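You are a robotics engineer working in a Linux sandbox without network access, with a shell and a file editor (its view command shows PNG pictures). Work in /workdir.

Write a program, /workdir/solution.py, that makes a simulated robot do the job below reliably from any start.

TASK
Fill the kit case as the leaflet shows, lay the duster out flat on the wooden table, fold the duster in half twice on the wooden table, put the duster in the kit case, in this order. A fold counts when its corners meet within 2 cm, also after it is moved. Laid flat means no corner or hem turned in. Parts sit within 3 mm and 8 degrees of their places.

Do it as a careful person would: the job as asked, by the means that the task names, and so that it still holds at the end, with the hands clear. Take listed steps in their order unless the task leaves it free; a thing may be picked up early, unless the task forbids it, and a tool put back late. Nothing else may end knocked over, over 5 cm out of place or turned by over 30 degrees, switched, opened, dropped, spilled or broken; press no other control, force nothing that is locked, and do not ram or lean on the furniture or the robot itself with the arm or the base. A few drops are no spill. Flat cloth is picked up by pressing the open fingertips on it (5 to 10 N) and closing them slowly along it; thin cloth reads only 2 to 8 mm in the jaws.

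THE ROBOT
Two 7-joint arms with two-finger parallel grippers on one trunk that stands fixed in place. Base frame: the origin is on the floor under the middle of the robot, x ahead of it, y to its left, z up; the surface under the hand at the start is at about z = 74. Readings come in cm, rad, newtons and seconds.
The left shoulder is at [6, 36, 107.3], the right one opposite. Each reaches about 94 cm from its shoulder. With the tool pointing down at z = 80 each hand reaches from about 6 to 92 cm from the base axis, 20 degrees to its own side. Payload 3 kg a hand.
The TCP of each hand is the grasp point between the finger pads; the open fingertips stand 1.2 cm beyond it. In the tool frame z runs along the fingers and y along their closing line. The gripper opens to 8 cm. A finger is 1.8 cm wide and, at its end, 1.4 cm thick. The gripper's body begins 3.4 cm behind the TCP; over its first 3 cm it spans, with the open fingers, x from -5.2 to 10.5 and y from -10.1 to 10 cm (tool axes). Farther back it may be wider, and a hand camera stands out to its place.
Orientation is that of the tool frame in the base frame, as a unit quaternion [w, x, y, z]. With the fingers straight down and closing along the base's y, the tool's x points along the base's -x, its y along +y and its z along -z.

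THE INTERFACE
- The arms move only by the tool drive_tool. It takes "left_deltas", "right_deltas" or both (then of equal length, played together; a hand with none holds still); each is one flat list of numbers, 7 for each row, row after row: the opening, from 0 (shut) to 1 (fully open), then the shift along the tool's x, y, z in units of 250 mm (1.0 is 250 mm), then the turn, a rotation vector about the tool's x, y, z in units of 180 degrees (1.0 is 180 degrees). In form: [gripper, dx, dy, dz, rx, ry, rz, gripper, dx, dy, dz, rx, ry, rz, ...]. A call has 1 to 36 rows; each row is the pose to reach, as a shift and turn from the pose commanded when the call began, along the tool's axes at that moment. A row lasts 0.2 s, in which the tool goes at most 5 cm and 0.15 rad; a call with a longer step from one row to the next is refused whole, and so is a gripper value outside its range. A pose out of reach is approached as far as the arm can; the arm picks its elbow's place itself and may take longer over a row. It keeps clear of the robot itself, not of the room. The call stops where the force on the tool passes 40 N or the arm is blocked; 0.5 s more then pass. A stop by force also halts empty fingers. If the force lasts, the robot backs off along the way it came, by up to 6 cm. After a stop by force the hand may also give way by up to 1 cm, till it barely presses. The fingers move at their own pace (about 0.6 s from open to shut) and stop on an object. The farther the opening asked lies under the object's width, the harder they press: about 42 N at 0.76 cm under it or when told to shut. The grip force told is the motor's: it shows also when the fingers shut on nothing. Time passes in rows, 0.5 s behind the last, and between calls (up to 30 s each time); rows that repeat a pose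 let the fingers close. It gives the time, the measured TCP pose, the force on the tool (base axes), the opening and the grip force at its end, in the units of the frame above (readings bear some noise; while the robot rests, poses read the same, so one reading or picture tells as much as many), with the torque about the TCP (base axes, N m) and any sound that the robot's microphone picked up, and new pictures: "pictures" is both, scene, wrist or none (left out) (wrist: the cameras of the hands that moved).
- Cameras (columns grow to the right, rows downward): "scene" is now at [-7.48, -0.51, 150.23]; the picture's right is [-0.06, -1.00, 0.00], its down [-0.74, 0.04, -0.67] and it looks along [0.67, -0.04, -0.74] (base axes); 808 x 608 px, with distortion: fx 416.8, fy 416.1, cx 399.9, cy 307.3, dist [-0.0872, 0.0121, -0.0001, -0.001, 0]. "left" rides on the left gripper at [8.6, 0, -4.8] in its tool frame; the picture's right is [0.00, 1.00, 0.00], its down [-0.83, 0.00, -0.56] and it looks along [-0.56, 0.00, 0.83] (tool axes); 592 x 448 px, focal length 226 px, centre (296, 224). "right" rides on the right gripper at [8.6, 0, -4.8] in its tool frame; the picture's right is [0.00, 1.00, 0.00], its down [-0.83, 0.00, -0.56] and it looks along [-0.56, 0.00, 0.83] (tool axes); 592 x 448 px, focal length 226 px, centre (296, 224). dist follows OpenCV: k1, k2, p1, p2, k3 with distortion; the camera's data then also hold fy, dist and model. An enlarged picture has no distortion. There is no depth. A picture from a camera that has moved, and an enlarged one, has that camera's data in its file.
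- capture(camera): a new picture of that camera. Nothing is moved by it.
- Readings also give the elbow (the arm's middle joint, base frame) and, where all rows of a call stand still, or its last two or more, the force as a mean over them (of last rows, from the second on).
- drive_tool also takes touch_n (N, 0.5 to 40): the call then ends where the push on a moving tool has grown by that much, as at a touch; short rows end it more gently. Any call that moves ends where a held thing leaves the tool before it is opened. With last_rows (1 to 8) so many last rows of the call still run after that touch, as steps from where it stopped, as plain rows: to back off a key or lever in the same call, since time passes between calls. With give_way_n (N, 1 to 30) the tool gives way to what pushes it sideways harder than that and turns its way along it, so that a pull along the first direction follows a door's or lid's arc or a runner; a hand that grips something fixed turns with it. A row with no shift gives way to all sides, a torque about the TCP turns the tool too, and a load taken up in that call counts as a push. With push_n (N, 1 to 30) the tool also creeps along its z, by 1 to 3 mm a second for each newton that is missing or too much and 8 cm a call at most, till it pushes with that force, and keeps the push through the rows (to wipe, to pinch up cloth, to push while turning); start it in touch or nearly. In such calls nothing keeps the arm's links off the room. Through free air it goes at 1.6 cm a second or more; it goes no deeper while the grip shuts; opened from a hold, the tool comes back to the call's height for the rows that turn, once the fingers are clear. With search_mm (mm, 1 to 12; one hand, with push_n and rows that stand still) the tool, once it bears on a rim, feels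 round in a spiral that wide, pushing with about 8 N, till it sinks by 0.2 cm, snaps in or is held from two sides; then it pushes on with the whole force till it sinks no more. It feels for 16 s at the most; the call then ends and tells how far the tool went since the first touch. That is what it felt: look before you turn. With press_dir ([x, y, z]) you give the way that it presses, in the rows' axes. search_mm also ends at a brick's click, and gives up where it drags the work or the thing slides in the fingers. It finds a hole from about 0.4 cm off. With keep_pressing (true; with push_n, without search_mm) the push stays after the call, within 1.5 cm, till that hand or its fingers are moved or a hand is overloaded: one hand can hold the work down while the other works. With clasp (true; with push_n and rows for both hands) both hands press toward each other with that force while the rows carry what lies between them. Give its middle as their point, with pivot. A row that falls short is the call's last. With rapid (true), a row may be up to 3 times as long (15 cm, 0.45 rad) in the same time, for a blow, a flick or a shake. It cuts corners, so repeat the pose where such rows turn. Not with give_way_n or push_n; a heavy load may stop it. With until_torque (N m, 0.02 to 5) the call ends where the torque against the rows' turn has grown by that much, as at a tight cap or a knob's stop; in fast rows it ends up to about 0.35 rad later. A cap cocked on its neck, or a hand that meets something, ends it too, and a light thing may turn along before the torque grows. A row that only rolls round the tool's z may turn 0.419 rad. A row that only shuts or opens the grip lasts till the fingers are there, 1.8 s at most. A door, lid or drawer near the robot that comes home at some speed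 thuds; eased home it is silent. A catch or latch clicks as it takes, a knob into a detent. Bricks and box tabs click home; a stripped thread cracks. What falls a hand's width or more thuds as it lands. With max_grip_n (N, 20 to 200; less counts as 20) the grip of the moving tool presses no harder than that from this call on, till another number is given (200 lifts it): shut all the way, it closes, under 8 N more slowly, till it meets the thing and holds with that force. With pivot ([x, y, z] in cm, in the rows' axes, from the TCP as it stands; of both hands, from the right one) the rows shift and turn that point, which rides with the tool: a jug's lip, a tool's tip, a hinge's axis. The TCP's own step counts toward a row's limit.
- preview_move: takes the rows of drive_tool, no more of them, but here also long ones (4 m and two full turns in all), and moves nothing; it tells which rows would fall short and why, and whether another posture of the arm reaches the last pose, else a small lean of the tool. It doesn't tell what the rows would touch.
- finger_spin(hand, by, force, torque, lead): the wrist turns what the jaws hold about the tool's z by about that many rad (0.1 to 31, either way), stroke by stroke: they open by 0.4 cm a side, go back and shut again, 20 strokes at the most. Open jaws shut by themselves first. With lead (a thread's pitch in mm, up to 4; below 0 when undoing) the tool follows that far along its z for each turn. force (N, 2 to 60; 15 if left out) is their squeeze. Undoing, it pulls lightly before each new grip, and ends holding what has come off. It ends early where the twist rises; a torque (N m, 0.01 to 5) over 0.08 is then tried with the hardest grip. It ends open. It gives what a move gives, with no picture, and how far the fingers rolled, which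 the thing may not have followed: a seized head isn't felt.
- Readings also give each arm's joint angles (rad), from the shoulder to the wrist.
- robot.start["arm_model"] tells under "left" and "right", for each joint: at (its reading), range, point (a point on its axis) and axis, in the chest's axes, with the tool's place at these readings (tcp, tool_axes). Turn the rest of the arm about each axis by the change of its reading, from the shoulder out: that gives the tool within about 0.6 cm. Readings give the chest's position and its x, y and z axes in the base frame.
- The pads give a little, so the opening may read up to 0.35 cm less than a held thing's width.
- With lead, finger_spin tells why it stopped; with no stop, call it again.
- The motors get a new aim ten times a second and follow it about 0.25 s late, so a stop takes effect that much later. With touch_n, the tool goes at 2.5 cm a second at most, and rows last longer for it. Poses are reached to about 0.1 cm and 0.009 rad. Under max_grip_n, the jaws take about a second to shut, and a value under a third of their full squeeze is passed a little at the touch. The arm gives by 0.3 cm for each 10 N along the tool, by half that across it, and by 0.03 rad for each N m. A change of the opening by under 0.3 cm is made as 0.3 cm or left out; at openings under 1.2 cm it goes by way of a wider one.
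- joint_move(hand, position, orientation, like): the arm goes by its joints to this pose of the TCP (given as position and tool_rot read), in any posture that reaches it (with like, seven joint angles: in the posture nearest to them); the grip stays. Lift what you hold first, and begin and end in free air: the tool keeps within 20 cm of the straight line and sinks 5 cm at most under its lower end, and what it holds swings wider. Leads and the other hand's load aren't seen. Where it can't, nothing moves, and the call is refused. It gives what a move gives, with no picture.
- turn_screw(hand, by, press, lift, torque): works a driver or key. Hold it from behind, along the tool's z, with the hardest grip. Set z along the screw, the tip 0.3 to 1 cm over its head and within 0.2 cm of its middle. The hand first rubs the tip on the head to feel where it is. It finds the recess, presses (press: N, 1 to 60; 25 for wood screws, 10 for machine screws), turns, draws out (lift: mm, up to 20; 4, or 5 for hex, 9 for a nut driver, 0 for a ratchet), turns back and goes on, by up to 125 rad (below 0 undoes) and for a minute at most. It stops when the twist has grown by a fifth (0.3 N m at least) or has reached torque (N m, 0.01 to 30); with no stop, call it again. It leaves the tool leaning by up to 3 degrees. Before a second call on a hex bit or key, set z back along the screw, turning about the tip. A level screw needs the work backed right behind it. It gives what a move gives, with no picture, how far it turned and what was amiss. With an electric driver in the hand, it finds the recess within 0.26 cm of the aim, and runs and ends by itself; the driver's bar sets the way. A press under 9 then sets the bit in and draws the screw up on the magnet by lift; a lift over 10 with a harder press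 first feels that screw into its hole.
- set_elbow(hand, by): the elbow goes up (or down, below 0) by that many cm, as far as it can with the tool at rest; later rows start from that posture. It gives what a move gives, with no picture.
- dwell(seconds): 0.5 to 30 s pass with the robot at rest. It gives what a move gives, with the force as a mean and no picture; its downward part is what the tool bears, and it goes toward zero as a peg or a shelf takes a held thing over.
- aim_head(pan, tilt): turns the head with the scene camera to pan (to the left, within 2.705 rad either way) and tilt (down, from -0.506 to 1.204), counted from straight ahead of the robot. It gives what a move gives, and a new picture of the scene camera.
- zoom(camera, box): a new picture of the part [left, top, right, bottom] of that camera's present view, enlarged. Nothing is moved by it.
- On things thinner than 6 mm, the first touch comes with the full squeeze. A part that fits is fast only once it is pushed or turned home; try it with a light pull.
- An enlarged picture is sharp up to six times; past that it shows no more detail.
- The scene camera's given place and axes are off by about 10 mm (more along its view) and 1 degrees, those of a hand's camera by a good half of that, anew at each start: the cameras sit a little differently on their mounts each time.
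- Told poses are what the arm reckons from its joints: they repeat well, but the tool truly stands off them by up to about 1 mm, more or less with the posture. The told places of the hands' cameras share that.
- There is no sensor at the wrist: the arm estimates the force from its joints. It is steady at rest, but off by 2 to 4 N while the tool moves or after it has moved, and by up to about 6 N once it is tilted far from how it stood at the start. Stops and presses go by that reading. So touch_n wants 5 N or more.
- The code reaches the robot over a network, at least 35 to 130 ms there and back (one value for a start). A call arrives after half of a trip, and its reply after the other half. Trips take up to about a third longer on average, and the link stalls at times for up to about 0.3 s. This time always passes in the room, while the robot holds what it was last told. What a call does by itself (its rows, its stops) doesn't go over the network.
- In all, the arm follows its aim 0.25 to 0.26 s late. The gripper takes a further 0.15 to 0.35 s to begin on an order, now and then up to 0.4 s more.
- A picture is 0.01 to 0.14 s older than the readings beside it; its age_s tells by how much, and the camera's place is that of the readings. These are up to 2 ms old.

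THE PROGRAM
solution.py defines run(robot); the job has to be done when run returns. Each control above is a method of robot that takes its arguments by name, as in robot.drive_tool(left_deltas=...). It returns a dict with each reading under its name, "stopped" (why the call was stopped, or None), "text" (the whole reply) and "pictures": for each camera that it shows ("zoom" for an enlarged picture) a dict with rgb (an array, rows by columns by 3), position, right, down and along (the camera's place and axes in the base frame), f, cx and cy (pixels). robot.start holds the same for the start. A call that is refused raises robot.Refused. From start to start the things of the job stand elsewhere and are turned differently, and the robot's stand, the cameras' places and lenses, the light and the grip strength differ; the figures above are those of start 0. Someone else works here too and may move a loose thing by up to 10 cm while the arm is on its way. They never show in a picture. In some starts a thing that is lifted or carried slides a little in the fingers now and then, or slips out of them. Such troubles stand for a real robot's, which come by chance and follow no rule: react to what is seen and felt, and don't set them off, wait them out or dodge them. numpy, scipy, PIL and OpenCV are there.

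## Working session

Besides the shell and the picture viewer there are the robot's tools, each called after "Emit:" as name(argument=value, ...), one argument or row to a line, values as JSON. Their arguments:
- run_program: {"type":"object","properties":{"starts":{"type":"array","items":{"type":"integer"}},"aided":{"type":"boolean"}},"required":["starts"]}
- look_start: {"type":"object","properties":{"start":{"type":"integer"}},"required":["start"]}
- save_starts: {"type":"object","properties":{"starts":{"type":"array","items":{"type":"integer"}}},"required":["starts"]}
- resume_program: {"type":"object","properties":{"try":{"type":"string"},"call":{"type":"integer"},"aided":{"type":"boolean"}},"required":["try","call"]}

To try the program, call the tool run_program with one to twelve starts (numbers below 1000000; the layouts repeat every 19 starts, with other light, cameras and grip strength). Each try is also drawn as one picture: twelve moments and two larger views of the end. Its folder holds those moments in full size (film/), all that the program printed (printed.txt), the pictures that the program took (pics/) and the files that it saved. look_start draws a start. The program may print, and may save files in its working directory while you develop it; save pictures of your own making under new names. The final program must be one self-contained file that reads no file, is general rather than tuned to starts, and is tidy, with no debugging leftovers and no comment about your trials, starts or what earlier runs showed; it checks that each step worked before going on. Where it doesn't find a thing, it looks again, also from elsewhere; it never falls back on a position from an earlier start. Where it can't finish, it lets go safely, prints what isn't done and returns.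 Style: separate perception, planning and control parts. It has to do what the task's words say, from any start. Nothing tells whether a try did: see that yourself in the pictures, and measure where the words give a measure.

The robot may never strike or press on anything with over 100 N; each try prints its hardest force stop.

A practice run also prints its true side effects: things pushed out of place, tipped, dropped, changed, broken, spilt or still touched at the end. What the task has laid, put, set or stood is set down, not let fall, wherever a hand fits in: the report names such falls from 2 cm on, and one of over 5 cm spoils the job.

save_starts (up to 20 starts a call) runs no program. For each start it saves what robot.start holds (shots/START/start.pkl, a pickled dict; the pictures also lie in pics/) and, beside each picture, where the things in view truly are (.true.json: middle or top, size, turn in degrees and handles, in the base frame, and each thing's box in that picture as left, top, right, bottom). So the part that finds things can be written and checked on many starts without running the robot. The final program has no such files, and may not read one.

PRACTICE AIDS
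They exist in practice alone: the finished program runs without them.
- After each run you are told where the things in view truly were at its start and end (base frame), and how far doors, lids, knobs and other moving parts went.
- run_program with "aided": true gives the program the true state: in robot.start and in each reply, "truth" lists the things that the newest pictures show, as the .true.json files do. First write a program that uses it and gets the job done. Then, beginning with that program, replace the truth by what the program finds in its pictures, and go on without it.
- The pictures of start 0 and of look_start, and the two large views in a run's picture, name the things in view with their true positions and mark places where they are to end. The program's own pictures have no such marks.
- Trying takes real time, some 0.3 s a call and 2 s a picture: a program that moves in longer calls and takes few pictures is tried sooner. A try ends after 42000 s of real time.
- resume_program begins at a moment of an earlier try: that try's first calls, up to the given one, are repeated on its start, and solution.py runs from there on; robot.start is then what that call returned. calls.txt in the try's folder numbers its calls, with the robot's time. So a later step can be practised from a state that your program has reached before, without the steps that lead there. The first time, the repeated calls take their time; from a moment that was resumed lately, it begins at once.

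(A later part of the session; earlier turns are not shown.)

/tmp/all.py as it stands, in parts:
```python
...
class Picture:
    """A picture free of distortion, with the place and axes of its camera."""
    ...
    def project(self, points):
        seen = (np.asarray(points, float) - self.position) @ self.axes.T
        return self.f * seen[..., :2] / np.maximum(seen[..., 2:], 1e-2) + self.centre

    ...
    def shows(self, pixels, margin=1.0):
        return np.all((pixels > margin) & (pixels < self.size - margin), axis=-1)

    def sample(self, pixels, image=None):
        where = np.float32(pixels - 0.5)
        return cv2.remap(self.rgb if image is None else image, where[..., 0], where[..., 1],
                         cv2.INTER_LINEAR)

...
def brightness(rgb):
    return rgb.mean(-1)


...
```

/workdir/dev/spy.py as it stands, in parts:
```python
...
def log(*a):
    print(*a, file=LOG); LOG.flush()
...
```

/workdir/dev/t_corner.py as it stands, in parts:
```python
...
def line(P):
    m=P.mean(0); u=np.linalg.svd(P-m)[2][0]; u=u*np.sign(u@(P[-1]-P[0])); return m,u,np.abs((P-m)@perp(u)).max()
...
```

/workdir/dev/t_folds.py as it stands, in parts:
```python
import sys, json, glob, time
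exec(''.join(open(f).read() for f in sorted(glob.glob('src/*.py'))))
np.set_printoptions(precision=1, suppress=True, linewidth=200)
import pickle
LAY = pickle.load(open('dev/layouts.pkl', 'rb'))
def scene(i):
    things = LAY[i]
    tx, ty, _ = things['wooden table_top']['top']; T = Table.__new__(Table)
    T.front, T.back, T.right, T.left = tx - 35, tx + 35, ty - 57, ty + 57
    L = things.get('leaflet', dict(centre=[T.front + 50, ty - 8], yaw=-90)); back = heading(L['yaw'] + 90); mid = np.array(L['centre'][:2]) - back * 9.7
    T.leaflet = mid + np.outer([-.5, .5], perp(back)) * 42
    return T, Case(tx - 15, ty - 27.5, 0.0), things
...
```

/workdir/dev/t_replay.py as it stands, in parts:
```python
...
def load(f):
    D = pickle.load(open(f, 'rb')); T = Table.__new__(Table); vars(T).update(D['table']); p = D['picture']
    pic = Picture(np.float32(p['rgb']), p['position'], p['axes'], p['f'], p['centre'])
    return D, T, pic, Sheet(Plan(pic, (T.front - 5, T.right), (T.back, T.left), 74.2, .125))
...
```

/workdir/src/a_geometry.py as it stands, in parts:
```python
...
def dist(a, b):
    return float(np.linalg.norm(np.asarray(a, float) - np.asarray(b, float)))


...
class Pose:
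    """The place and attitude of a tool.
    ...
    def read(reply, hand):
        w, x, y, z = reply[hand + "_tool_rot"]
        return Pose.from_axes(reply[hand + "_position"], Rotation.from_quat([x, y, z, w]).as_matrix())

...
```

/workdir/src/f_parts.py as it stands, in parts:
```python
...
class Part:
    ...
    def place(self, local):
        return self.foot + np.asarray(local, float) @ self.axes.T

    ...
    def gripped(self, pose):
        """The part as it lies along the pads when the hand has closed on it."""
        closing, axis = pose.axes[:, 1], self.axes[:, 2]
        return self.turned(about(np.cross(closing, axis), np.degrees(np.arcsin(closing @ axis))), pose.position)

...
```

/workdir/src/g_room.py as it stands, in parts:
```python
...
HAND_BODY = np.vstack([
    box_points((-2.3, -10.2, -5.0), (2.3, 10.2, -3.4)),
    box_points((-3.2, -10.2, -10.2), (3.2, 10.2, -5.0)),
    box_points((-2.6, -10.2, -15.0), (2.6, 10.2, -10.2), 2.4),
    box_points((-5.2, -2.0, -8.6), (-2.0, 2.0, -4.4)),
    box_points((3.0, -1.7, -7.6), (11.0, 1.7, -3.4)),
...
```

Emit:
run_program(
  starts=[1,3,5,7,9,10,16,18,2,6,14,15],
  aided=true,
)

```text
start 1: the program ran to its end; ended at 230 s after 170 calls; force stops 2, the hardest at 40 N; side effects: none; picture: runs/049_start1/film.png
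truly, at the start (base frame, cm): contact fluid bottle middle [61.5, -61.2, 78.3], turned -57.0 degrees; swab tube middle [52.5, -67.8, 78.3], turned -130.0 degrees; polish tin middle [45.0, -66.7, 76.8], turned 165.0 degrees; dust brush middle [52.0, -62.2, 77.8], turned -112.0 degrees; cleaning cartridge middle [63.4, -66.7, 77.3], turned -12.0 degrees; duster middle [62.5, 19.4, 76.2], its own corners [[62.4, 13.8, 74.1], [51.6, 16.0, 74.1], [65.2, 17.0, 79.5], [71.6, 14.5, 74.1]], 21% lying open; wooden table top [70.0, -16.5, 74.0], turned 90.0 degrees; kit case top [50.7, -44.0, 74.4], turned 90.0 degrees
truly, at the end (base frame, cm): contact fluid bottle middle [66.4, -36.1, 79.7], turned -31.0 degrees; swab tube middle [66.3, -40.2, 79.7], turned 58.0 degrees; polish tin middle [66.1, -44.7, 78.2], turned -32.0 degrees; dust brush middle [66.0, -48.9, 79.2], turned 28.0 degrees; cleaning cartridge middle [65.9, -52.7, 80.5], turned 179.0 degrees; duster middle [62.5, 19.4, 76.2], its own corners [[62.4, 13.8, 74.1], [51.6, 16.0, 74.1], [65.2, 17.0, 79.5], [71.6, 14.5, 74.1]], 21% lying open; wooden table top [70.0, -16.5, 74.0], turned 90.0 degrees; kit case top [50.6, -43.9, 74.4], turned 88.0 degrees; kit case middle [54.9, -44.0, 76.0], turned -92.0 degrees; leaflet middle [85.7, -35.5, 87.3], turned -83.0 degrees; grey supply plug middle [56.0, 50.9, 74.6], turned -180.0 degrees
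done

start 3: the program ran to its end; ended at 183 s after 168 calls; force stops 11, the hardest at 145 N; side effects: kit cartridge on the floor; picture: runs/049_start3/film.png
truly, at the start (base frame, cm): contact fluid bottle middle [63.5, -51.5, 78.3], turned -150.0 degrees; swab tube middle [58.4, -43.5, 78.3], turned -45.0 degrees; polish tin middle [91.9, -31.8, 76.8], turned -74.0 degrees; dust brush middle [57.1, -49.9, 77.8], turned -62.0 degrees; cleaning cartridge middle [48.5, -53.0, 77.3], turned 149.0 degrees; duster middle [61.0, 26.1, 76.1], its own corners [[58.7, 19.7, 74.1], [49.6, 27.2, 74.1], [65.3, 23.2, 79.4], [67.6, 18.2, 74.1]], 22% lying open; wooden table top [75.0, -1.5, 74.0], turned 90.0 degrees; kit case top [55.7, -29.0, 74.4], turned 90.0 degrees; kit case middle [60.0, -29.0, 76.0], turned -90.0 degrees
truly, at the end (base frame, cm): contact fluid bottle middle [63.5, -51.5, 78.3], turned -150.0 degrees; swab tube middle [71.3, -25.0, 79.7], turned -30.0 degrees; polish tin middle [71.2, -29.3, 78.2], turned -60.0 degrees; dust brush middle [71.3, -33.6, 79.2], turned 60.0 degrees; cleaning cartridge middle [54.0, 13.7, 3.6], turned 173.0 degrees; duster middle [61.0, 26.1, 76.1], its own corners [[58.7, 19.7, 74.1], [49.6, 27.2, 74.1], [65.3, 23.2, 79.4], [67.6, 18.2, 74.1]], 22% lying open; wooden table top [75.0, -1.5, 74.0], turned 90.0 degrees; kit case top [55.7, -29.0, 74.4], turned 90.0 degrees; kit case middle [60.0, -29.0, 76.0], turned -90.0 degrees
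done

start 5: the program ran to its end; ended at 236 s after 172 calls; force stops 3, the hardest at 40 N; side effects: none; picture: runs/049_start5/film.png
truly, at the start (base frame, cm): contact fluid bottle middle [42.9, -75.0, 78.3], turned 29.0 degrees; swab tube middle [37.5, -67.2, 78.3], turned -101.0 degrees; polish tin middle [79.7, -67.6, 76.8], turned -94.0 degrees; dust brush middle [48.9, -69.4, 77.8], turned -101.0 degrees; cleaning cartridge middle [69.4, -71.5, 77.3], turned -70.0 degrees; duster middle [59.5, 15.6, 76.4], its own corners [[56.2, 10.4, 74.1], [48.2, 18.0, 74.1], [62.5, 12.9, 80.1], [63.0, 8.5, 74.1]], 20% lying open; wooden table top [65.0, -21.5, 74.0], turned 90.0 degrees; kit case top [45.7, -49.0, 74.4], turned 90.0 degrees
truly, at the end (base frame, cm): contact fluid bottle middle [42.9, -75.0, 78.3], turned 29.0 degrees; swab tube middle [61.7, -45.0, 79.7], turned -61.0 degrees; polish tin middle [61.6, -49.5, 78.2], turned 58.0 degrees; dust brush middle [61.5, -53.7, 79.2], turned 59.0 degrees; cleaning cartridge middle [61.4, -57.7, 80.4], turned -1.0 degrees; duster middle [59.5, 15.6, 76.4], its own corners [[56.2, 10.4, 74.1], [48.2, 18.0, 74.1], [62.5, 12.9, 80.1], [63.0, 8.5, 74.1]], 20% lying open; wooden table top [65.0, -21.5, 74.0], turned 90.0 degrees; kit case top [46.1, -49.0, 74.4], turned 89.0 degrees; kit case middle [50.4, -49.0, 76.0], turned -91.0 degrees; grey supply plug middle [51.0, 45.9, 74.6], turned -180.0 degrees; red phono plug middle [46.0, 59.0, 74.6], turned -180.0 degrees
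done

start 7: the program ran to its end; ended at 212 s after 157 calls; force stops 1, the hardest at 40 N; side effects: none; picture: runs/049_start7/film.png
truly, at the start (base frame, cm): contact fluid bottle middle [87.7, -38.9, 78.3], turned 146.0 degrees; swab tube middle [84.2, -49.2, 78.3], turned 1.0 degrees; polish tin middle [84.4, -56.4, 76.8], turned 124.0 degrees; dust brush middle [65.5, -50.1, 77.8], turned -85.0 degrees; cleaning cartridge middle [68.4, -58.9, 77.3], turned -150.0 degrees; duster middle [76.7, 29.7, 76.1], its own corners [[73.7, 25.4, 74.1], [65.5, 32.1, 74.1], [76.0, 27.1, 79.3], [83.0, 18.0, 74.1]], 24% lying open; wooden table top [80.0, -6.5, 74.0], turned 90.0 degrees; kit case top [60.7, -34.0, 74.4], turned 90.0 degrees; kit case middle [65.0, -34.0, 76.0], turned -90.0 degrees
truly, at the end (base frame, cm): contact fluid bottle middle [76.1, -25.7, 79.7], turned 156.0 degrees; swab tube middle [76.2, -29.8, 79.7], turned 91.0 degrees; polish tin middle [65.9, -13.8, 75.9], turned -162.0 degrees; dust brush middle [76.3, -38.5, 79.2], turned -58.0 degrees; cleaning cartridge middle [76.4, -42.3, 80.4], turned 2.0 degrees; duster middle [76.7, 29.7, 76.1], its own corners [[73.7, 25.4, 74.1], [65.5, 32.1, 74.1], [76.0, 27.1, 79.3], [83.0, 18.0, 74.1]], 24% lying open; wooden table top [80.0, -6.5, 74.0], turned 90.0 degrees; kit case top [60.7, -34.1, 74.4], turned 91.0 degrees; kit case middle [65.0, -34.1, 76.0], turned -89.0 degrees
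done

start 9: the program ran to its end; ended at 240 s after 181 calls; force stops 0; side effects: none; picture: runs/049_start9/film.png
truly, at the start (base frame, cm): contact fluid bottle middle [84.0, -58.7, 78.3], turned 156.0 degrees; swab tube middle [80.0, -47.0, 78.3], turned -41.0 degrees; polish tin middle [80.8, -40.2, 76.8], turned -7.0 degrees; dust brush middle [71.0, -48.4, 77.8], turned -66.0 degrees; cleaning cartridge middle [54.0, -55.4, 77.3], turned 122.0 degrees; duster middle [62.0, 27.8, 76.2], its own corners [[60.0, 21.7, 74.1], [50.9, 27.5, 74.5], [62.5, 25.3, 80.5], [67.3, 19.5, 74.1]], 22% lying open; wooden table top [75.0, -6.5, 74.0], turned 90.0 degrees; kit case top [55.7, -34.0, 74.4], turned 90.0 degrees; kit case middle [60.0, -34.0, 76.0], turned -90.0 degrees
truly, at the end (base frame, cm): contact fluid bottle middle [71.7, -25.5, 79.7], turned -120.0 degrees; swab tube middle [71.6, -29.8, 79.7], turned 0.0 degrees; polish tin middle [71.4, -34.1, 78.2], turned -1.0 degrees; dust brush middle [71.4, -38.3, 79.2], turned -61.0 degrees; cleaning cartridge middle [71.3, -42.2, 80.5], turned 180.0 degrees; duster middle [62.0, 27.8, 76.2], its own corners [[60.0, 21.7, 74.1], [50.9, 27.5, 74.5], [62.5, 25.3, 80.5], [67.3, 19.5, 74.1]], 22% lying open; wooden table top [75.0, -6.5, 74.0], turned 90.0 degrees; kit case top [56.0, -33.4, 74.4], turned 89.0 degrees; kit case middle [60.3, -33.5, 76.0], turned -91.0 degrees
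done

start 10: the program ran to its end; ended at 203 s after 151 calls; force stops 9, the hardest at 114 N; side effects: none; picture: runs/049_start10/film.png
truly, at the start (base frame, cm): contact fluid bottle middle [69.7, -52.5, 78.3], turned 113.0 degrees; swab tube middle [63.2, -48.7, 78.3], turned -24.0 degrees; polish tin middle [41.2, -57.0, 76.8], turned -98.0 degrees; dust brush middle [67.6, -57.3, 77.8], turned -67.0 degrees; cleaning cartridge middle [41.7, -49.4, 77.3], turned 80.0 degrees; duster middle [55.6, 30.5, 76.0], its own corners [[54.5, 21.9, 74.1], [44.4, 28.0, 74.1], [55.9, 27.4, 78.2], [63.0, 23.5, 74.1]], 22% lying open; wooden table top [70.0, -6.5, 74.0], turned 90.0 degrees; kit case top [50.7, -34.0, 74.4], turned 90.0 degrees; kit case middle [55.0, -34.0, 76.0], turned -90.0 degrees
truly, at the end (base frame, cm): contact fluid bottle middle [66.9, -26.2, 79.7], turned 179.0 degrees; swab tube middle [66.7, -30.2, 79.7], turned 32.0 degrees; polish tin middle [41.2, -57.0, 76.8], turned -98.0 degrees; dust brush middle [62.7, -52.1, 75.0], turned -137.0 degrees; cleaning cartridge middle [66.6, -42.8, 80.5], turned -1.0 degrees; duster middle [55.6, 30.5, 76.0], its own corners [[54.5, 21.9, 74.1], [44.4, 28.0, 74.1], [55.9, 27.4, 78.2], [63.0, 23.5, 74.1]], 22% lying open; wooden table top [70.0, -6.5, 74.0], turned 90.0 degrees; kit case top [51.1, -34.1, 74.4], turned 89.0 degrees; kit case middle [55.4, -34.2, 76.0], turned -91.0 degrees; leaflet middle [87.6, -26.6, 87.3], turned -79.0 degrees
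done

start 16: the program ran to its end; ended at 220 s after 165 calls; force stops 1, the hardest at 58 N; side effects: none; picture: runs/049_start16/film.png
truly, at the start (base frame, cm): contact fluid bottle middle [83.6, -40.5, 78.3], turned -100.0 degrees; swab tube middle [46.1, -43.6, 78.3], turned 40.0 degrees; polish tin middle [54.3, -47.1, 76.8], turned 168.0 degrees; dust brush middle [68.1, -48.1, 77.8], turned -103.0 degrees; cleaning cartridge middle [74.4, -47.0, 77.3], turned 115.0 degrees; duster middle [71.9, 30.1, 76.1], its own corners [[67.4, 23.7, 74.1], [60.6, 33.3, 74.2], [73.3, 26.1, 78.4], [75.6, 23.8, 74.1]], 22% lying open; wooden table top [75.0, -1.5, 74.0], turned 90.0 degrees; kit case top [55.7, -29.0, 74.4], turned 90.0 degrees; kit case middle [60.0, -29.0, 76.0], turned -90.0 degrees
truly, at the end (base frame, cm): contact fluid bottle middle [71.3, -21.2, 79.7], turned -92.0 degrees; swab tube middle [71.2, -25.4, 79.7], turned 88.0 degrees; polish tin middle [71.1, -29.9, 78.2], turned -91.0 degrees; dust brush middle [70.9, -34.1, 79.2], turned -61.0 degrees; cleaning cartridge middle [70.9, -37.9, 80.4], turned -2.0 degrees; duster middle [71.9, 30.1, 76.1], its own corners [[67.4, 23.7, 74.1], [60.6, 33.3, 74.2], [73.3, 26.1, 78.4], [75.6, 23.8, 74.1]], 22% lying open; wooden table top [75.0, -1.5, 74.0], turned 90.0 degrees; kit case top [55.6, -29.1, 74.4], turned 88.0 degrees; kit case middle [59.9, -29.2, 76.0], turned -92.0 degrees
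done

start 18: the program ran to its end; ended at 183 s after 173 calls; force stops 8, the hardest at 131 N; side effects: none; picture: runs/049_start18/film.png
truly, at the start (base frame, cm): contact fluid bottle middle [49.8, -52.6, 78.3], turned 2.0 degrees; swab tube middle [55.3, -47.7, 78.3], turned -1.0 degrees; polish tin middle [65.5, -45.5, 76.8], turned -148.0 degrees; dust brush middle [71.5, -51.6, 77.8], turned -113.0 degrees; cleaning cartridge middle [43.4, -51.3, 77.3], turned 74.0 degrees; duster middle [71.9, 35.1, 76.4], its own corners [[70.0, 30.2, 74.4], [61.2, 33.1, 74.1], [71.1, 33.9, 79.6], [83.7, 32.9, 74.1]], 21% lying open; wooden table top [75.0, -1.5, 74.0], turned 90.0 degrees; kit case top [55.7, -29.0, 74.4], turned 90.0 degrees; kit case middle [60.0, -29.0, 76.0], turned -90.0 degrees
truly, at the end (base frame, cm): contact fluid bottle middle [71.2, -20.8, 79.7], turned 90.0 degrees; swab tube middle [71.2, -24.8, 79.7], turned 150.0 degrees; polish tin middle [71.2, -29.3, 78.2], turned -59.0 degrees; dust brush middle [66.4, -45.3, 75.0], turned -143.0 degrees; cleaning cartridge middle [44.0, -49.6, 77.3], turned 85.0 degrees; duster middle [71.9, 35.1, 76.4], its own corners [[70.0, 30.2, 74.4], [61.2, 33.1, 74.1], [71.1, 33.9, 79.6], [83.7, 32.9, 74.1]], 21% lying open; wooden table top [75.0, -1.5, 74.0], turned 90.0 degrees; kit case top [55.7, -29.0, 74.4], turned 90.0 degrees; kit case middle [60.0, -29.0, 76.0], turned -90.0 degrees
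done

start 2: the program ran to its end; ended at 146 s after 138 calls; force stops 11, the hardest at 128 N; side effects: none; picture: runs/049_start2/film.png
truly, at the start (base frame, cm): contact fluid bottle middle [45.0, -57.0, 78.3], turned -132.0 degrees; swab tube middle [70.4, -60.9, 78.3], turned -67.0 degrees; polish tin middle [76.8, -51.9, 76.8], turned -117.0 degrees; dust brush middle [58.1, -61.4, 77.8], turned -55.0 degrees; cleaning cartridge middle [45.8, -64.0, 77.3], turned -150.0 degrees; duster middle [53.9, 13.9, 76.3], its own corners [[52.9, 7.3, 74.1], [42.3, 11.8, 74.1], [56.3, 11.0, 80.0], [65.8, 10.7, 74.1]], 21% lying open; wooden table top [65.0, -11.5, 74.0], turned 90.0 degrees; kit case top [45.7, -39.0, 74.4], turned 90.0 degrees; leaflet middle [78.6, -15.1, 87.3], turned -84.0 degrees; kit case middle [50.0, -39.0, 76.0], turned -90.0 degrees
truly, at the end (base frame, cm): contact fluid bottle middle [61.2, -30.7, 79.7], turned -90.0 degrees; swab tube middle [64.1, -55.6, 75.2], turned -129.0 degrees; polish tin middle [61.3, -39.3, 78.2], turned -119.0 degrees; dust brush middle [51.9, -53.6, 75.0], turned -142.0 degrees; cleaning cartridge middle [45.8, -64.0, 77.3], turned -150.0 degrees; duster middle [53.9, 13.9, 76.3], its own corners [[52.9, 7.3, 74.1], [42.3, 11.8, 74.1], [56.3, 11.0, 80.0], [65.8, 10.7, 74.1]], 21% lying open; wooden table top [65.0, -11.5, 74.0], turned 90.0 degrees; kit case top [45.7, -39.0, 74.4], turned 90.0 degrees; kit case middle [50.0, -39.0, 76.0], turned -90.0 degrees; grey supply plug middle [51.0, 55.9, 74.6], turned -180.0 degrees
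done

start 6: the program ran to its end; ended at 229 s after 169 calls; force stops 2, the hardest at 40 N; side effects: none; picture: runs/049_start6/film.png
truly, at the start (base frame, cm): contact fluid bottle middle [81.4, -53.9, 78.3], turned -150.0 degrees; swab tube middle [53.0, -52.8, 78.3], turned 63.0 degrees; polish tin middle [65.0, -51.5, 76.8], turned -90.0 degrees; dust brush middle [59.9, -44.9, 77.8], turned -106.0 degrees; cleaning cartridge middle [81.2, -42.0, 77.3], turned 61.0 degrees; duster middle [69.0, 32.7, 76.3], its own corners [[65.5, 28.8, 74.4], [56.9, 30.0, 74.6], [72.0, 30.8, 79.5], [80.8, 29.2, 74.1]], 22% lying open; wooden table top [75.0, -1.5, 74.0], turned 90.0 degrees; kit case top [55.7, -29.0, 74.4], turned 90.0 degrees; kit case middle [60.0, -29.0, 76.0], turned -90.0 degrees; leaflet middle [92.5, -11.2, 87.3], turned -92.0 degrees
truly, at the end (base frame, cm): contact fluid bottle middle [71.1, -21.2, 79.7], turned -60.0 degrees; swab tube middle [71.1, -25.3, 79.7], turned -120.0 degrees; polish tin middle [71.1, -29.6, 78.2], turned 61.0 degrees; dust brush middle [71.0, -33.9, 79.2], turned -60.0 degrees; cleaning cartridge middle [71.0, -37.6, 80.2], turned -179.0 degrees; duster middle [69.0, 32.7, 76.3], its own corners [[65.5, 28.8, 74.4], [56.9, 30.0, 74.6], [72.0, 30.8, 79.5], [80.8, 29.2, 74.1]], 22% lying open; wooden table top [75.0, -1.5, 74.0], turned 90.0 degrees; kit case top [55.5, -29.4, 74.4], turned 90.0 degrees; kit case middle [59.8, -29.4, 76.0], turned -90.0 degrees
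done

start 14: the program ran to its end; ended at 143 s after 120 calls; force stops 10, the hardest at 144 N; side effects: none; picture: runs/049_start14/film.png
truly, at the start (base frame, cm): contact fluid bottle middle [83.8, -41.7, 78.3], turned 93.0 degrees; swab tube middle [48.1, -47.8, 78.3], turned 87.0 degrees; polish tin middle [65.6, -52.8, 76.8], turned 132.0 degrees; dust brush middle [57.9, -48.3, 77.8], turned -52.0 degrees; cleaning cartridge middle [80.8, -54.2, 77.3], turned 18.0 degrees; duster middle [68.2, 31.0, 76.3], its own corners [[67.5, 25.0, 74.1], [57.5, 28.9, 74.1], [72.6, 31.2, 80.1], [73.7, 23.8, 74.1]], 21% lying open; wooden table top [75.0, -1.5, 74.0], turned 90.0 degrees; kit case top [55.7, -29.0, 74.4], turned 90.0 degrees; kit case middle [60.0, -29.0, 76.0], turned -90.0 degrees; leaflet middle [90.4, -14.9, 87.3], turned -95.0 degrees
truly, at the end (base frame, cm): contact fluid bottle middle [71.4, -20.7, 79.7], turned 120.0 degrees; swab tube middle [47.1, -47.8, 78.3], turned 94.0 degrees; polish tin middle [61.6, -46.3, 75.9], turned -141.0 degrees; dust brush middle [52.9, -46.4, 75.0], turned 86.0 degrees; cleaning cartridge middle [80.8, -54.2, 77.3], turned 18.0 degrees; duster middle [68.2, 31.0, 76.3], its own corners [[67.5, 25.0, 74.1], [57.5, 28.9, 74.1], [72.6, 31.2, 80.1], [73.7, 23.8, 74.1]], 21% lying open; wooden table top [75.0, -1.5, 74.0], turned 90.0 degrees; kit case top [55.7, -28.7, 74.4], turned 89.0 degrees; kit case middle [60.0, -28.8, 76.0], turned -91.0 degrees
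done

start 15: the program ran to its end; ended at 199 s after 159 calls; force stops 7, the hardest at 163 N; side effects: none; picture: runs/049_start15/film.png
truly, at the start (base frame, cm): contact fluid bottle middle [69.9, -41.8, 78.3], turned 125.0 degrees; swab tube middle [64.2, -39.6, 78.3], turned 54.0 degrees; polish tin middle [51.5, -57.0, 76.8], turned -15.0 degrees; dust brush middle [43.1, -51.0, 77.8], turned -65.0 degrees; cleaning cartridge middle [33.4, -51.1, 77.3], turned -24.0 degrees; duster middle [54.4, 27.2, 76.1], its own corners [[51.0, 23.1, 74.1], [42.4, 29.6, 74.1], [59.0, 24.9, 78.6], [62.6, 19.3, 74.1]], 23% lying open; wooden table top [60.0, -6.5, 74.0], turned 90.0 degrees; kit case top [40.7, -34.0, 74.4], turned 90.0 degrees; leaflet middle [75.6, -5.7, 87.3], turned -80.0 degrees; kit case middle [45.0, -34.0, 76.0], turned -90.0 degrees
truly, at the end (base frame, cm): contact fluid bottle middle [56.1, -25.6, 79.7], turned 121.0 degrees; swab tube middle [56.0, -29.7, 79.7], turned 90.0 degrees; polish tin middle [48.6, -50.9, 75.9], turned 32.0 degrees; dust brush middle [56.0, -38.4, 79.2], turned -60.0 degrees; cleaning cartridge middle [56.0, -42.2, 79.1], turned 0.0 degrees; duster middle [54.4, 27.2, 76.1], its own corners [[51.0, 23.1, 74.1], [42.4, 29.6, 74.1], [59.0, 24.9, 78.6], [62.6, 19.3, 74.1]], 23% lying open; wooden table top [60.0, -6.5, 74.0], turned 90.0 degrees; kit case top [40.5, -33.8, 74.4], turned 90.0 degrees; kit case middle [44.8, -33.9, 76.0], turned -90.0 degrees; grey supply plug middle [46.0, 60.9, 74.6], turned -180.0 degrees
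done
```

```bash
cd /workdir && for s in 15 2; do echo "== $s"; sed -n '/SURVEY/,$p' runs/049_start$s/log.txt | grep -v "^HOP \|^HELD\|^AFTER" | cut -c1-200 | grep -B2 -A1 "STOP" | head -50; done
```

```text
== 15
   #49 t=61.1 r3  r [ 56.2  -25.64  84.22] a=[130   0   0] F=[-1 -1  0] w=3.1 e=-1 
LOWERR [ 0.02  0.   -0.09]
   #52 t=65.9 r22 {'touch_n': 6} r [ 56.19 -25.61  81.09] a=[131   0   0] F=[-2  0  2] w=3.1 e=0 STOP in row 19 (right hand): the force on the tool changed by as much as was asked; the commanded pose 
DOWN bottle [ 56.25 -25.68  75.38] [-2.  -0.1  2.1] [0.01 0.03 0.38]
--
   #73 t=90.7 r3  r [ 56.28 -29.73  85.91] a=[81  0  0] F=[0 0 1] w=2.48 e=-1 
LOWERR [ 0.05  0.03 -0.03]
   #76 t=95.6 r22 {'touch_n': 6} r [ 56.25 -29.76  82.72] a=[81  0  0] F=[ 0 -1  1] w=2.46 e=-2 STOP in row 20 (right hand): the force on the tool changed by as much as was asked; the commanded pose n
DOWN tube [ 56.24 -29.75  75.38] [ 0.5 -0.9  1.1] [ 0.02 -0.    0.38]
--
GRIP tin 3.78 3.7 [ 0.02 -0.02 -0.02]
   #91 t=115.9 r4  r [ 51.47 -57.02  81.97] a=[-90  -8   0] F=[ 0 -2  1] w=3.78 e=-2 
   #93 t=117.4 r28  r [ 51.56 -56.97  91.33] a=[-90  -7   0] F=[ 0  0 -4] w=3.78 e=-1 STOP in row 4 (right hand): the force on the tool passed its limit at 163 N (the readings are from after th
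HOPFAIL stopped in row 4 (right hand): the force on the tool passed its limit at 163 N (the readings are from after the stop); the commanded pose is now the measured one 3.78
   #96 t=118.7 r16  r [ 51.26 -56.72  91.41] a=[-89  -6  -1] F=[ 0 -2 -4] w=6.62 e=-1 STOP in row 2 (right hand): the force on the tool passed its limit at 43 N (the readings are from after the heard:
LYING {'name': 'polish tin', 'centre': [48.5, -51.0, 75.9], 'size': [3.7, 3.7, 5.6], 'yaw': 32.0, 'tilt': 90, 'foot_top_z': [73.5, 78.3]}
   #99 t=120.0 r15  r [ 50.95 -56.42  91.56] a=[-88  -3  -2] F=[ 0 -3 -3] w=7.99 e=-1 STOP in row 2 (right hand): the force on the tool passed its limit at 45 N (the readings are from after the
PLAN brush [30.  0.  0.] [ 43.1 -51.   79.2] [35.05  0.    0.  ] True
   #102 t=122.1 r25  r [ 50.62 -55.91  91.84] a=[-88   0  -3] F=[-1 -1 -1] w=5.16 e=0 STOP in row 3 (right hand): the force on the tool passed its limit at 47 N (the readings are from after the
   #104 t=123.3 r15  r [ 50.24 -55.49  92.15] a=[-87   4  -5] F=[-1 -2 -1] w=7.97 e=0 STOP in row 3 (right hand): the force on the tool passed its limit at 56 N (the readings are from after the
PLAN brush [30.  0.  0.] [ 43.1 -51.   79.2] [35.05  0.    0.  ] True
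   #107 t=125.5 r25  r [ 49.95 -55.08  92.35] a=[-86   6  -5] F=[ 0 -2 -2] w=3.67 e=0 STOP in row 3 (right hand): the force on the tool passed its limit at 44 N (the readings are from after the
   #109 t=126.8 r15  r [ 49.51 -54.6   92.7 ] a=[-83   9  -6] F=[ 0 -1  0] w=6.18 e=0 STOP in row 3 (right hand): the force on the tool passed its limit at 44 N (the readings are from after the
PLAN brush [30.  0.  0.] [ 43.1 -51.   79.2] [35.05  0.    0.  ] True
--
   #124 t=144.0 r3  r [ 56.24 -38.38  83.83] a=[35  0  0] F=[ 0 -1  1] w=1.76 e=0 
LOWERR [-0.02  0.02  0.03]
   #127 t=148.8 r22 {'touch_n': 6} r [ 56.19 -38.41  80.6 ] a=[35  0  0] F=[ 0 -1  1] w=1.76 e=-1 STOP in row 19 (right hand): the force on the tool changed by as much as was asked; the commanded pose
DOWN brush [ 56.19 -38.38  75.4 ] [-0.3 -0.6  1.3] [-0.07 -0.01  0.4 ]
--
   #148 t=171.1 r3  r [ 56.25 -42.33  84.26] a=[-90  10   0] F=[-1 -1  0] w=5.81 e=-1 
LOWERR [ 0.   -0.09 -0.05]
   #151 t=173.7 r22 {'touch_n': 6} r [ 56.26 -42.31  83.26] a=[-90  10   0] F=[-1 -2 -2] w=5.81 e=-1 STOP in row 8 (right hand): the force on the tool changed by as much as was asked; the commanded po
DOWN cartridge [ 56.25 -42.37  77.55] [-0.7 -2.  -2.1] [ 0.01 -0.07  2.55]
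== 2
   #50 t=56.0 r3  r [ 61.11 -30.7   84.42] a=[-3  0  0] F=[-1  1  1] w=3.06 e=-2 
LOWERR [-0.1  -0.01  0.  ]
   #53 t=60.6 r22 {'touch_n': 6} r [ 61.26 -30.68  81.21] a=[-3  0  0] F=[-2  0  2] w=3.06 e=-2 STOP in row 19 (right hand): the force on the tool changed by as much as was asked; the commanded pose n
DOWN bottle [ 61.25 -30.67  75.39] [-1.6  0.2  1.5] [0.05 0.01 0.39]
--
GRIP tube 2.48 2.4 [ 0.    0.01 -0.11]
   #68 t=77.5 r4  r [ 70.41 -60.87  84.3 ] a=[-75   0   0] F=[0 0 0] w=2.48 e=2 
   #70 t=78.9 r26  r [ 70.32 -60.84  91.84] a=[-75   0   0] F=[-1  0 -1] w=2.48 e=2 STOP in row 4 (right hand): the force on the tool passed its limit at 60 N (the readings are from after the
HOPFAIL stopped in row 4 (right hand): the force on the tool passed its limit at 60 N (the readings are from after the stop); the commanded pose is now the measured one 2.48
   #73 t=80.1 r13  r [ 69.95 -60.38  92.08] a=[-75   3   0] F=[ 2 -2 -5] w=7.99 e=2 STOP in row 3 (right hand): the force on the tool passed its limit at 40 N (the readings are from after the heard: t
LYING {'name': 'swab tube', 'centre': [64.1, -55.6, 75.2], 'size': [2.4, 2.4, 8.6], 'yaw': -130.0, 'tilt': 90, 'foot_top_z': [73.6, 76.9]}
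   #76 t=81.4 r13  r [ 69.59 -60.02  92.25] a=[-74   5  -1] F=[ 0 -1 -4] w=7.99 e=2 STOP in row 3 (right hand): the force on the tool passed its limit at 40 N (the readings are from after the
PLAN tin [45.  0.  0.] [ 76.8 -51.9  79. ] [42.45  0.    0.  ] True
--
   #91 t=97.0 r3  r [ 61.18 -39.16  83.52] a=[42  0  0] F=[-1 -1  1] w=3.77 e=-3 
LOWERR [-0.02  0.11 -0.03]
   #94 t=101.7 r22 {'touch_n': 6} r [ 61.22 -39.3   80.4 ] a=[42  0  0] F=[-1 -1  0] w=3.77 e=-3 STOP in row 19 (right hand): the force on the tool changed by as much as was asked; the commanded pose 
DOWN tin [ 61.25 -39.24  75.45] [-1.  -0.9  0.5] [ 0.02 -0.03  0.45]
--
   #100 t=107.5 r10  r [ 52.12 -50.95 110.11] a=[0 5 0] F=[ 0 -1  0] w=7.96 e=1 
PLAN brush [270.   0.   0.] [ 58.1 -61.4  79.2] [85.45  0.    0.  ] True
   #103 t=112.7 r16  r [ 58.34 -60.97  91.83] a=[-90  -2   0] F=[-1  0  1] w=3.71 e=0 STOP in row 16 (right hand): the force on the tool passed its limit at 40 N (the readings are from after th
   #105 t=116.3 r15  r [ 51.86 -51.12 110.01] a=[0 5 0] F=[ 0 -1  0] w=7.99 e=1 
--
GRIP brush 1.73 1.9 [ 0.06 -0.08  0.  ]
   #114 t=127.1 r4  r [ 58.13 -61.48  82.2 ] a=[-90   0   0] F=[0 0 1] w=1.73 e=0 
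   #116 t=128.6 r30  r [ 58.1  -61.47  91.81] a=[-90   0   0] F=[ 0  0 -1] w=1.73 e=0 STOP in row 4 (right hand): the force on the tool passed its limit at 128 N (the readings are from after th
HOPFAIL stopped in row 4 (right hand): the force on the tool passed its limit at 128 N (the readings are from after the stop); the commanded pose is now the measured one 1.73
   #119 t=129.8 r15  r [ 57.71 -60.97  92.06] a=[-88   3  -1] F=[ 1  0 -3] w=5.34 e=0 STOP in row 3 (right hand): the force on the tool passed its limit at 56 N (the readings are from after the heard:
LYING {'name': 'dust brush', 'centre': [51.9, -53.6, 75.1], 'size': [1.9, 1.9, 7.6], 'yaw': -154.0, 'tilt': 91, 'foot_top_z': [74.1, 76.1]}
   #122 t=131.0 r15  r [ 57.28 -60.49  92.32] a=[-85   6  -2] F=[ 0  0 -2] w=7.04 e=0 STOP in row 3 (right hand): the force on the tool passed its limit at 52 N (the readings are from after the
PLAN cartridge [-78. -30.   0.] [ 45.8 -64.   79.7] [ 72.45 -30.     0.  ] True
   #125 t=132.4 r9  r [ 56.79 -60.33  92.36] a=[-84   7  -3] F=[ 1 -2 -2] w=7.85 e=0 STOP in row 3 (right hand): the force on the tool passed its limit at 43 N (the readings are from after the
   #127 t=133.6 r14  r [ 56.37 -59.57  92.85] a=[-81  11  -2] F=[-3  2 -5] w=7.85 e=0 STOP in row 3 (right hand): the force on the tool passed its limit at 54 N (the readings are from after the
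PLAN cartridge [-78. -30.   0.] [ 45.8 -64.   79.7] [ 72.45 -30.     0.  ] True
   #130 t=135.0 r9  r [ 55.97 -59.59  92.8 ] a=[-80  11  -4] F=[ 3  1 -3] w=7.85 e=0 STOP in row 3 (right hand): the force on the tool passed its limit at 40 N (the readings are from after the
   #132 t=138.4 r14  r [ 51.85 -50.83 110.01] a=[0 5 0] F=[1 0 0] w=7.85 e=0 
PLAN cartridge [-78. -30.   0.] [ 45.8 -64.   79.7] [ 72.45 -30.     0.  ] True
   #135 t=142.4 r16  r [ 46.03 -63.53  93.75] a=[-77 -31   0] F=[-2  4  0] w=7.85 e=-1 STOP in row 16 (right hand): the force on the tool passed its limit at 40 N (the readings are from after th
   #137 t=146.3 r16  r [ 51.96 -51.09 110.11] a=[0 5 0] F=[-1 -1  1] w=7.85 e=0 
```

```bash
cd /workdir && cat > dev/t_sill.py <<'EOF'
import re
exec(open('dev/t_folds.py').read().split("if __name__")[0])
for f in sorted(glob.glob('runs/049_*/log.txt')):
    i = int(f.split('start')[1].split('/')[0]); T, case, _ = scene(i); last = 0
    for l in open(f):
        m = re.search(r'#(\d+) .* r \[([^\]]+)\] a=\[([^\]]+)\].*passed its limit at (\d+)', l)
        if m:
            n = int(m[1]); first = n > last + 4; last = n
            if not first: continue
            p = Pose(np.array(m[2].split(), float), *np.array(m[3].split(), float)); P = p.place(HAND_BODY[:-6 * 16]); W = p.place(HAND_BODY[-6 * 16:])
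            k = P[:, 1].argmin(); band = P[(P[:, 2] > 96) & (P[:, 2] < 104)]; wb = W[(W[:, 2] > 96) & (W[:, 2] < 104)]
            print(i, n, m[4], 'N', p.position - [0, T.right, 0], p.angles, 'nearest', (P[k] - [0, T.right, 0])[1:], 'band', len(band) and round(band[:, 1].min() - T.right, 1), 'wrist', len(wb) and round(wb[:, 1].min() - T.right, 1))
EOF
python3 dev/t_sill.py
cat > dev/t_wall.py <<'EOF'
import pickle, glob, sys, warnings; warnings.simplefilter('ignore')
exec(''.join(open(f).read() for f in sorted(glob.glob('src/*.py'))))
L = pickle.load(open('dev/layouts.pkl', 'rb'))
S = 40; edges = np.zeros((20 * S, 20 * S), np.float32); n = 0
for f in sorted(glob.glob('runs/049_*/shots.pkl')):
    i = int(f.split('start')[1].split('/')[0]); D = pickle.load(open(f, 'rb')); tx, ty, _ = L[i]['wooden table_top']['top']
    Y, Z = np.meshgrid(ty - 45 - np.arange(20 * S) / S, 110 - np.arange(20 * S) / S); seen = []
    for s in D['shots']:
        if s['tag'].endswith('_z'): continue
        r = s['picture']; pic = Picture(np.float32(r['rgb']), r['position'], r['axes'], r['f'], r['centre'])
        if any(dist(pic.position[1:], q) < 2 for q in seen): continue
        seen.append(pic.position[1:]); acc = []
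        for x in np.arange(tx - 30, tx + 15, 5):
            px = pic.project(np.stack([np.full_like(Y, x), Y, Z], -1)); ok = pic.shows(px) & (px[..., 1] < 425) & ((np.stack([np.full_like(Y, x), Y, Z], -1) - pic.position) @ pic.axes[2] > 2)
            acc.append(np.where(ok, brightness(pic.sample(px)), np.nan))
        g = np.nanmedian(acc, 0); ok = ndimage.binary_erosion(np.isfinite(acc).sum(0) >= 3, iterations=8); g = np.nan_to_num(g)
        if ok.sum() > 5000: edges += np.minimum(np.hypot(*np.gradient(cv2.GaussianBlur(g, (0, 0), 2))), 1) * ok; n += 1
print(n)
out = cv2.cvtColor(np.uint8(np.clip(edges / np.percentile(edges, 99.8) * 255, 0, 255)), cv2.COLOR_GRAY2BGR)
for y in range(45, 65, 1): cv2.line(out, ((y - 45) * S, 0), ((y - 45) * S, 12), (0, 255, 255)); cv2.putText(out, str(y), ((y - 45) * S, 26), 0, .45, (0, 255, 255))
for z in range(90, 110, 1): cv2.line(out, (0, (110 - z) * S), (12, (110 - z) * S), (0, 255, 255)); cv2.putText(out, str(z), (14, (110 - z) * S), 0, .45, (0, 255, 255))
cv2.imwrite('v/a.png', out)
EOF
python3 dev/t_wall.py
```

```text
1 40 40 N [61.3 12.4 94.5] [58.  1.  0.] nearest [ 2.2 98.1] band 2.2 wrist 0
1 45 40 N [61.3 12.4 94.4] [58.  1.  0.] nearest [ 2.2 98. ] band 2.2 wrist 0
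10 86 40 N [42.   7.5 94.6] [-87.  -3.  -1.] nearest [ 2.4 99.3] band 2.4 wrist 0
10 91 41 N [42.2  7.5 94.8] [-86.  -2.   0.] nearest [ 2.4 99.4] band 2.4 wrist 0
10 96 48 N [41.9  7.5 94.4] [-88.  -3.   0.] nearest [ 2.4 99.1] band 2.4 wrist 0
10 109 114 N [67.7  6.1 91.3] [-90.  -8.   0.] nearest [ 1.6 96.4] band 1.6 wrist 2.7
14 95 144 N [65.1  5.9 91. ] [-74. -13.  -1.] nearest [ 1.3 96.8] band 1.3 wrist 3.6
15 93 163 N [51.6  6.5 91.3] [-90.  -7.   0.] nearest [ 1.9 96.3] band 1.9 wrist 2.9
16 137 58 N [74.1 11.9 94.3] [24. 10.  0.] nearest [ 1.6 99.8] band 1.6 wrist 0
18 115 76 N [71.6  7.  92. ] [-90.   1.   0.] nearest [  1.7 100.5] band 1.7 wrist 1.8
18 124 124 N [71.5  6.9 91.9] [-90.   0.   0.] nearest [  1.7 100.5] band 1.7 wrist 1.9
18 135 131 N [71.3  6.9 91.9] [-90.   0.   0.] nearest [  1.7 100.5] band 1.7 wrist 1.9
2 70 60 N [70.3  7.7 91.8] [-75.   0.   0.] nearest [  1.9 102. ] band 1.9 wrist 2.8
2 103 40 N [58.3  7.5 91.8] [-90.  -2.   0.] nearest [ 2.5 96.4] band 2.5 wrist 2.9
2 116 128 N [58.1  7.  91.8] [-90.   0.   0.] nearest [  1.8 100.4] band 1.8 wrist 2.0
2 135 40 N [46.   5.  93.8] [-77. -31.   0.] nearest [  2.4 100.2] band 2.4 wrist 8.1
3 39 54 N [63.5  7.2 90.3] [-76.  -2.  -1.] nearest [ 1.8 95.6] band 1.8 wrist 2.7
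3 161 98 N [48.2  5.6 90.9] [-102.  -13.   -2.] nearest [ 1.2 96.3] band 1.2 wrist 3.1
5 40 40 N [43.5  4.5 95. ] [-88. -33.   0.] nearest [  2.4 101.6] band 2.4 wrist 12.1
5 45 40 N [43.5  4.5 94.8] [-89. -33.   0.] nearest [  2.5 101.3] band 2.5 wrist 10.7
5 50 40 N [43.5  4.4 94.7] [-89. -33.   0.] nearest [  2.4 101.2] band 2.4 wrist 10.3
6 38 40 N [81.8  5.6 93.7] [-106.  -24.    4.] nearest [  2.3 100.2] band 2.3 wrist 10.6
6 43 40 N [81.6  5.6 93.9] [-106.  -24.    3.] nearest [  2.2 100.3] band 2.2 wrist 10.5
7 128 40 N [68.6  4.9 93.7] [-78. -31.   0.] nearest [  2.4 100.1] band 2.4 wrist 8.2
30
```

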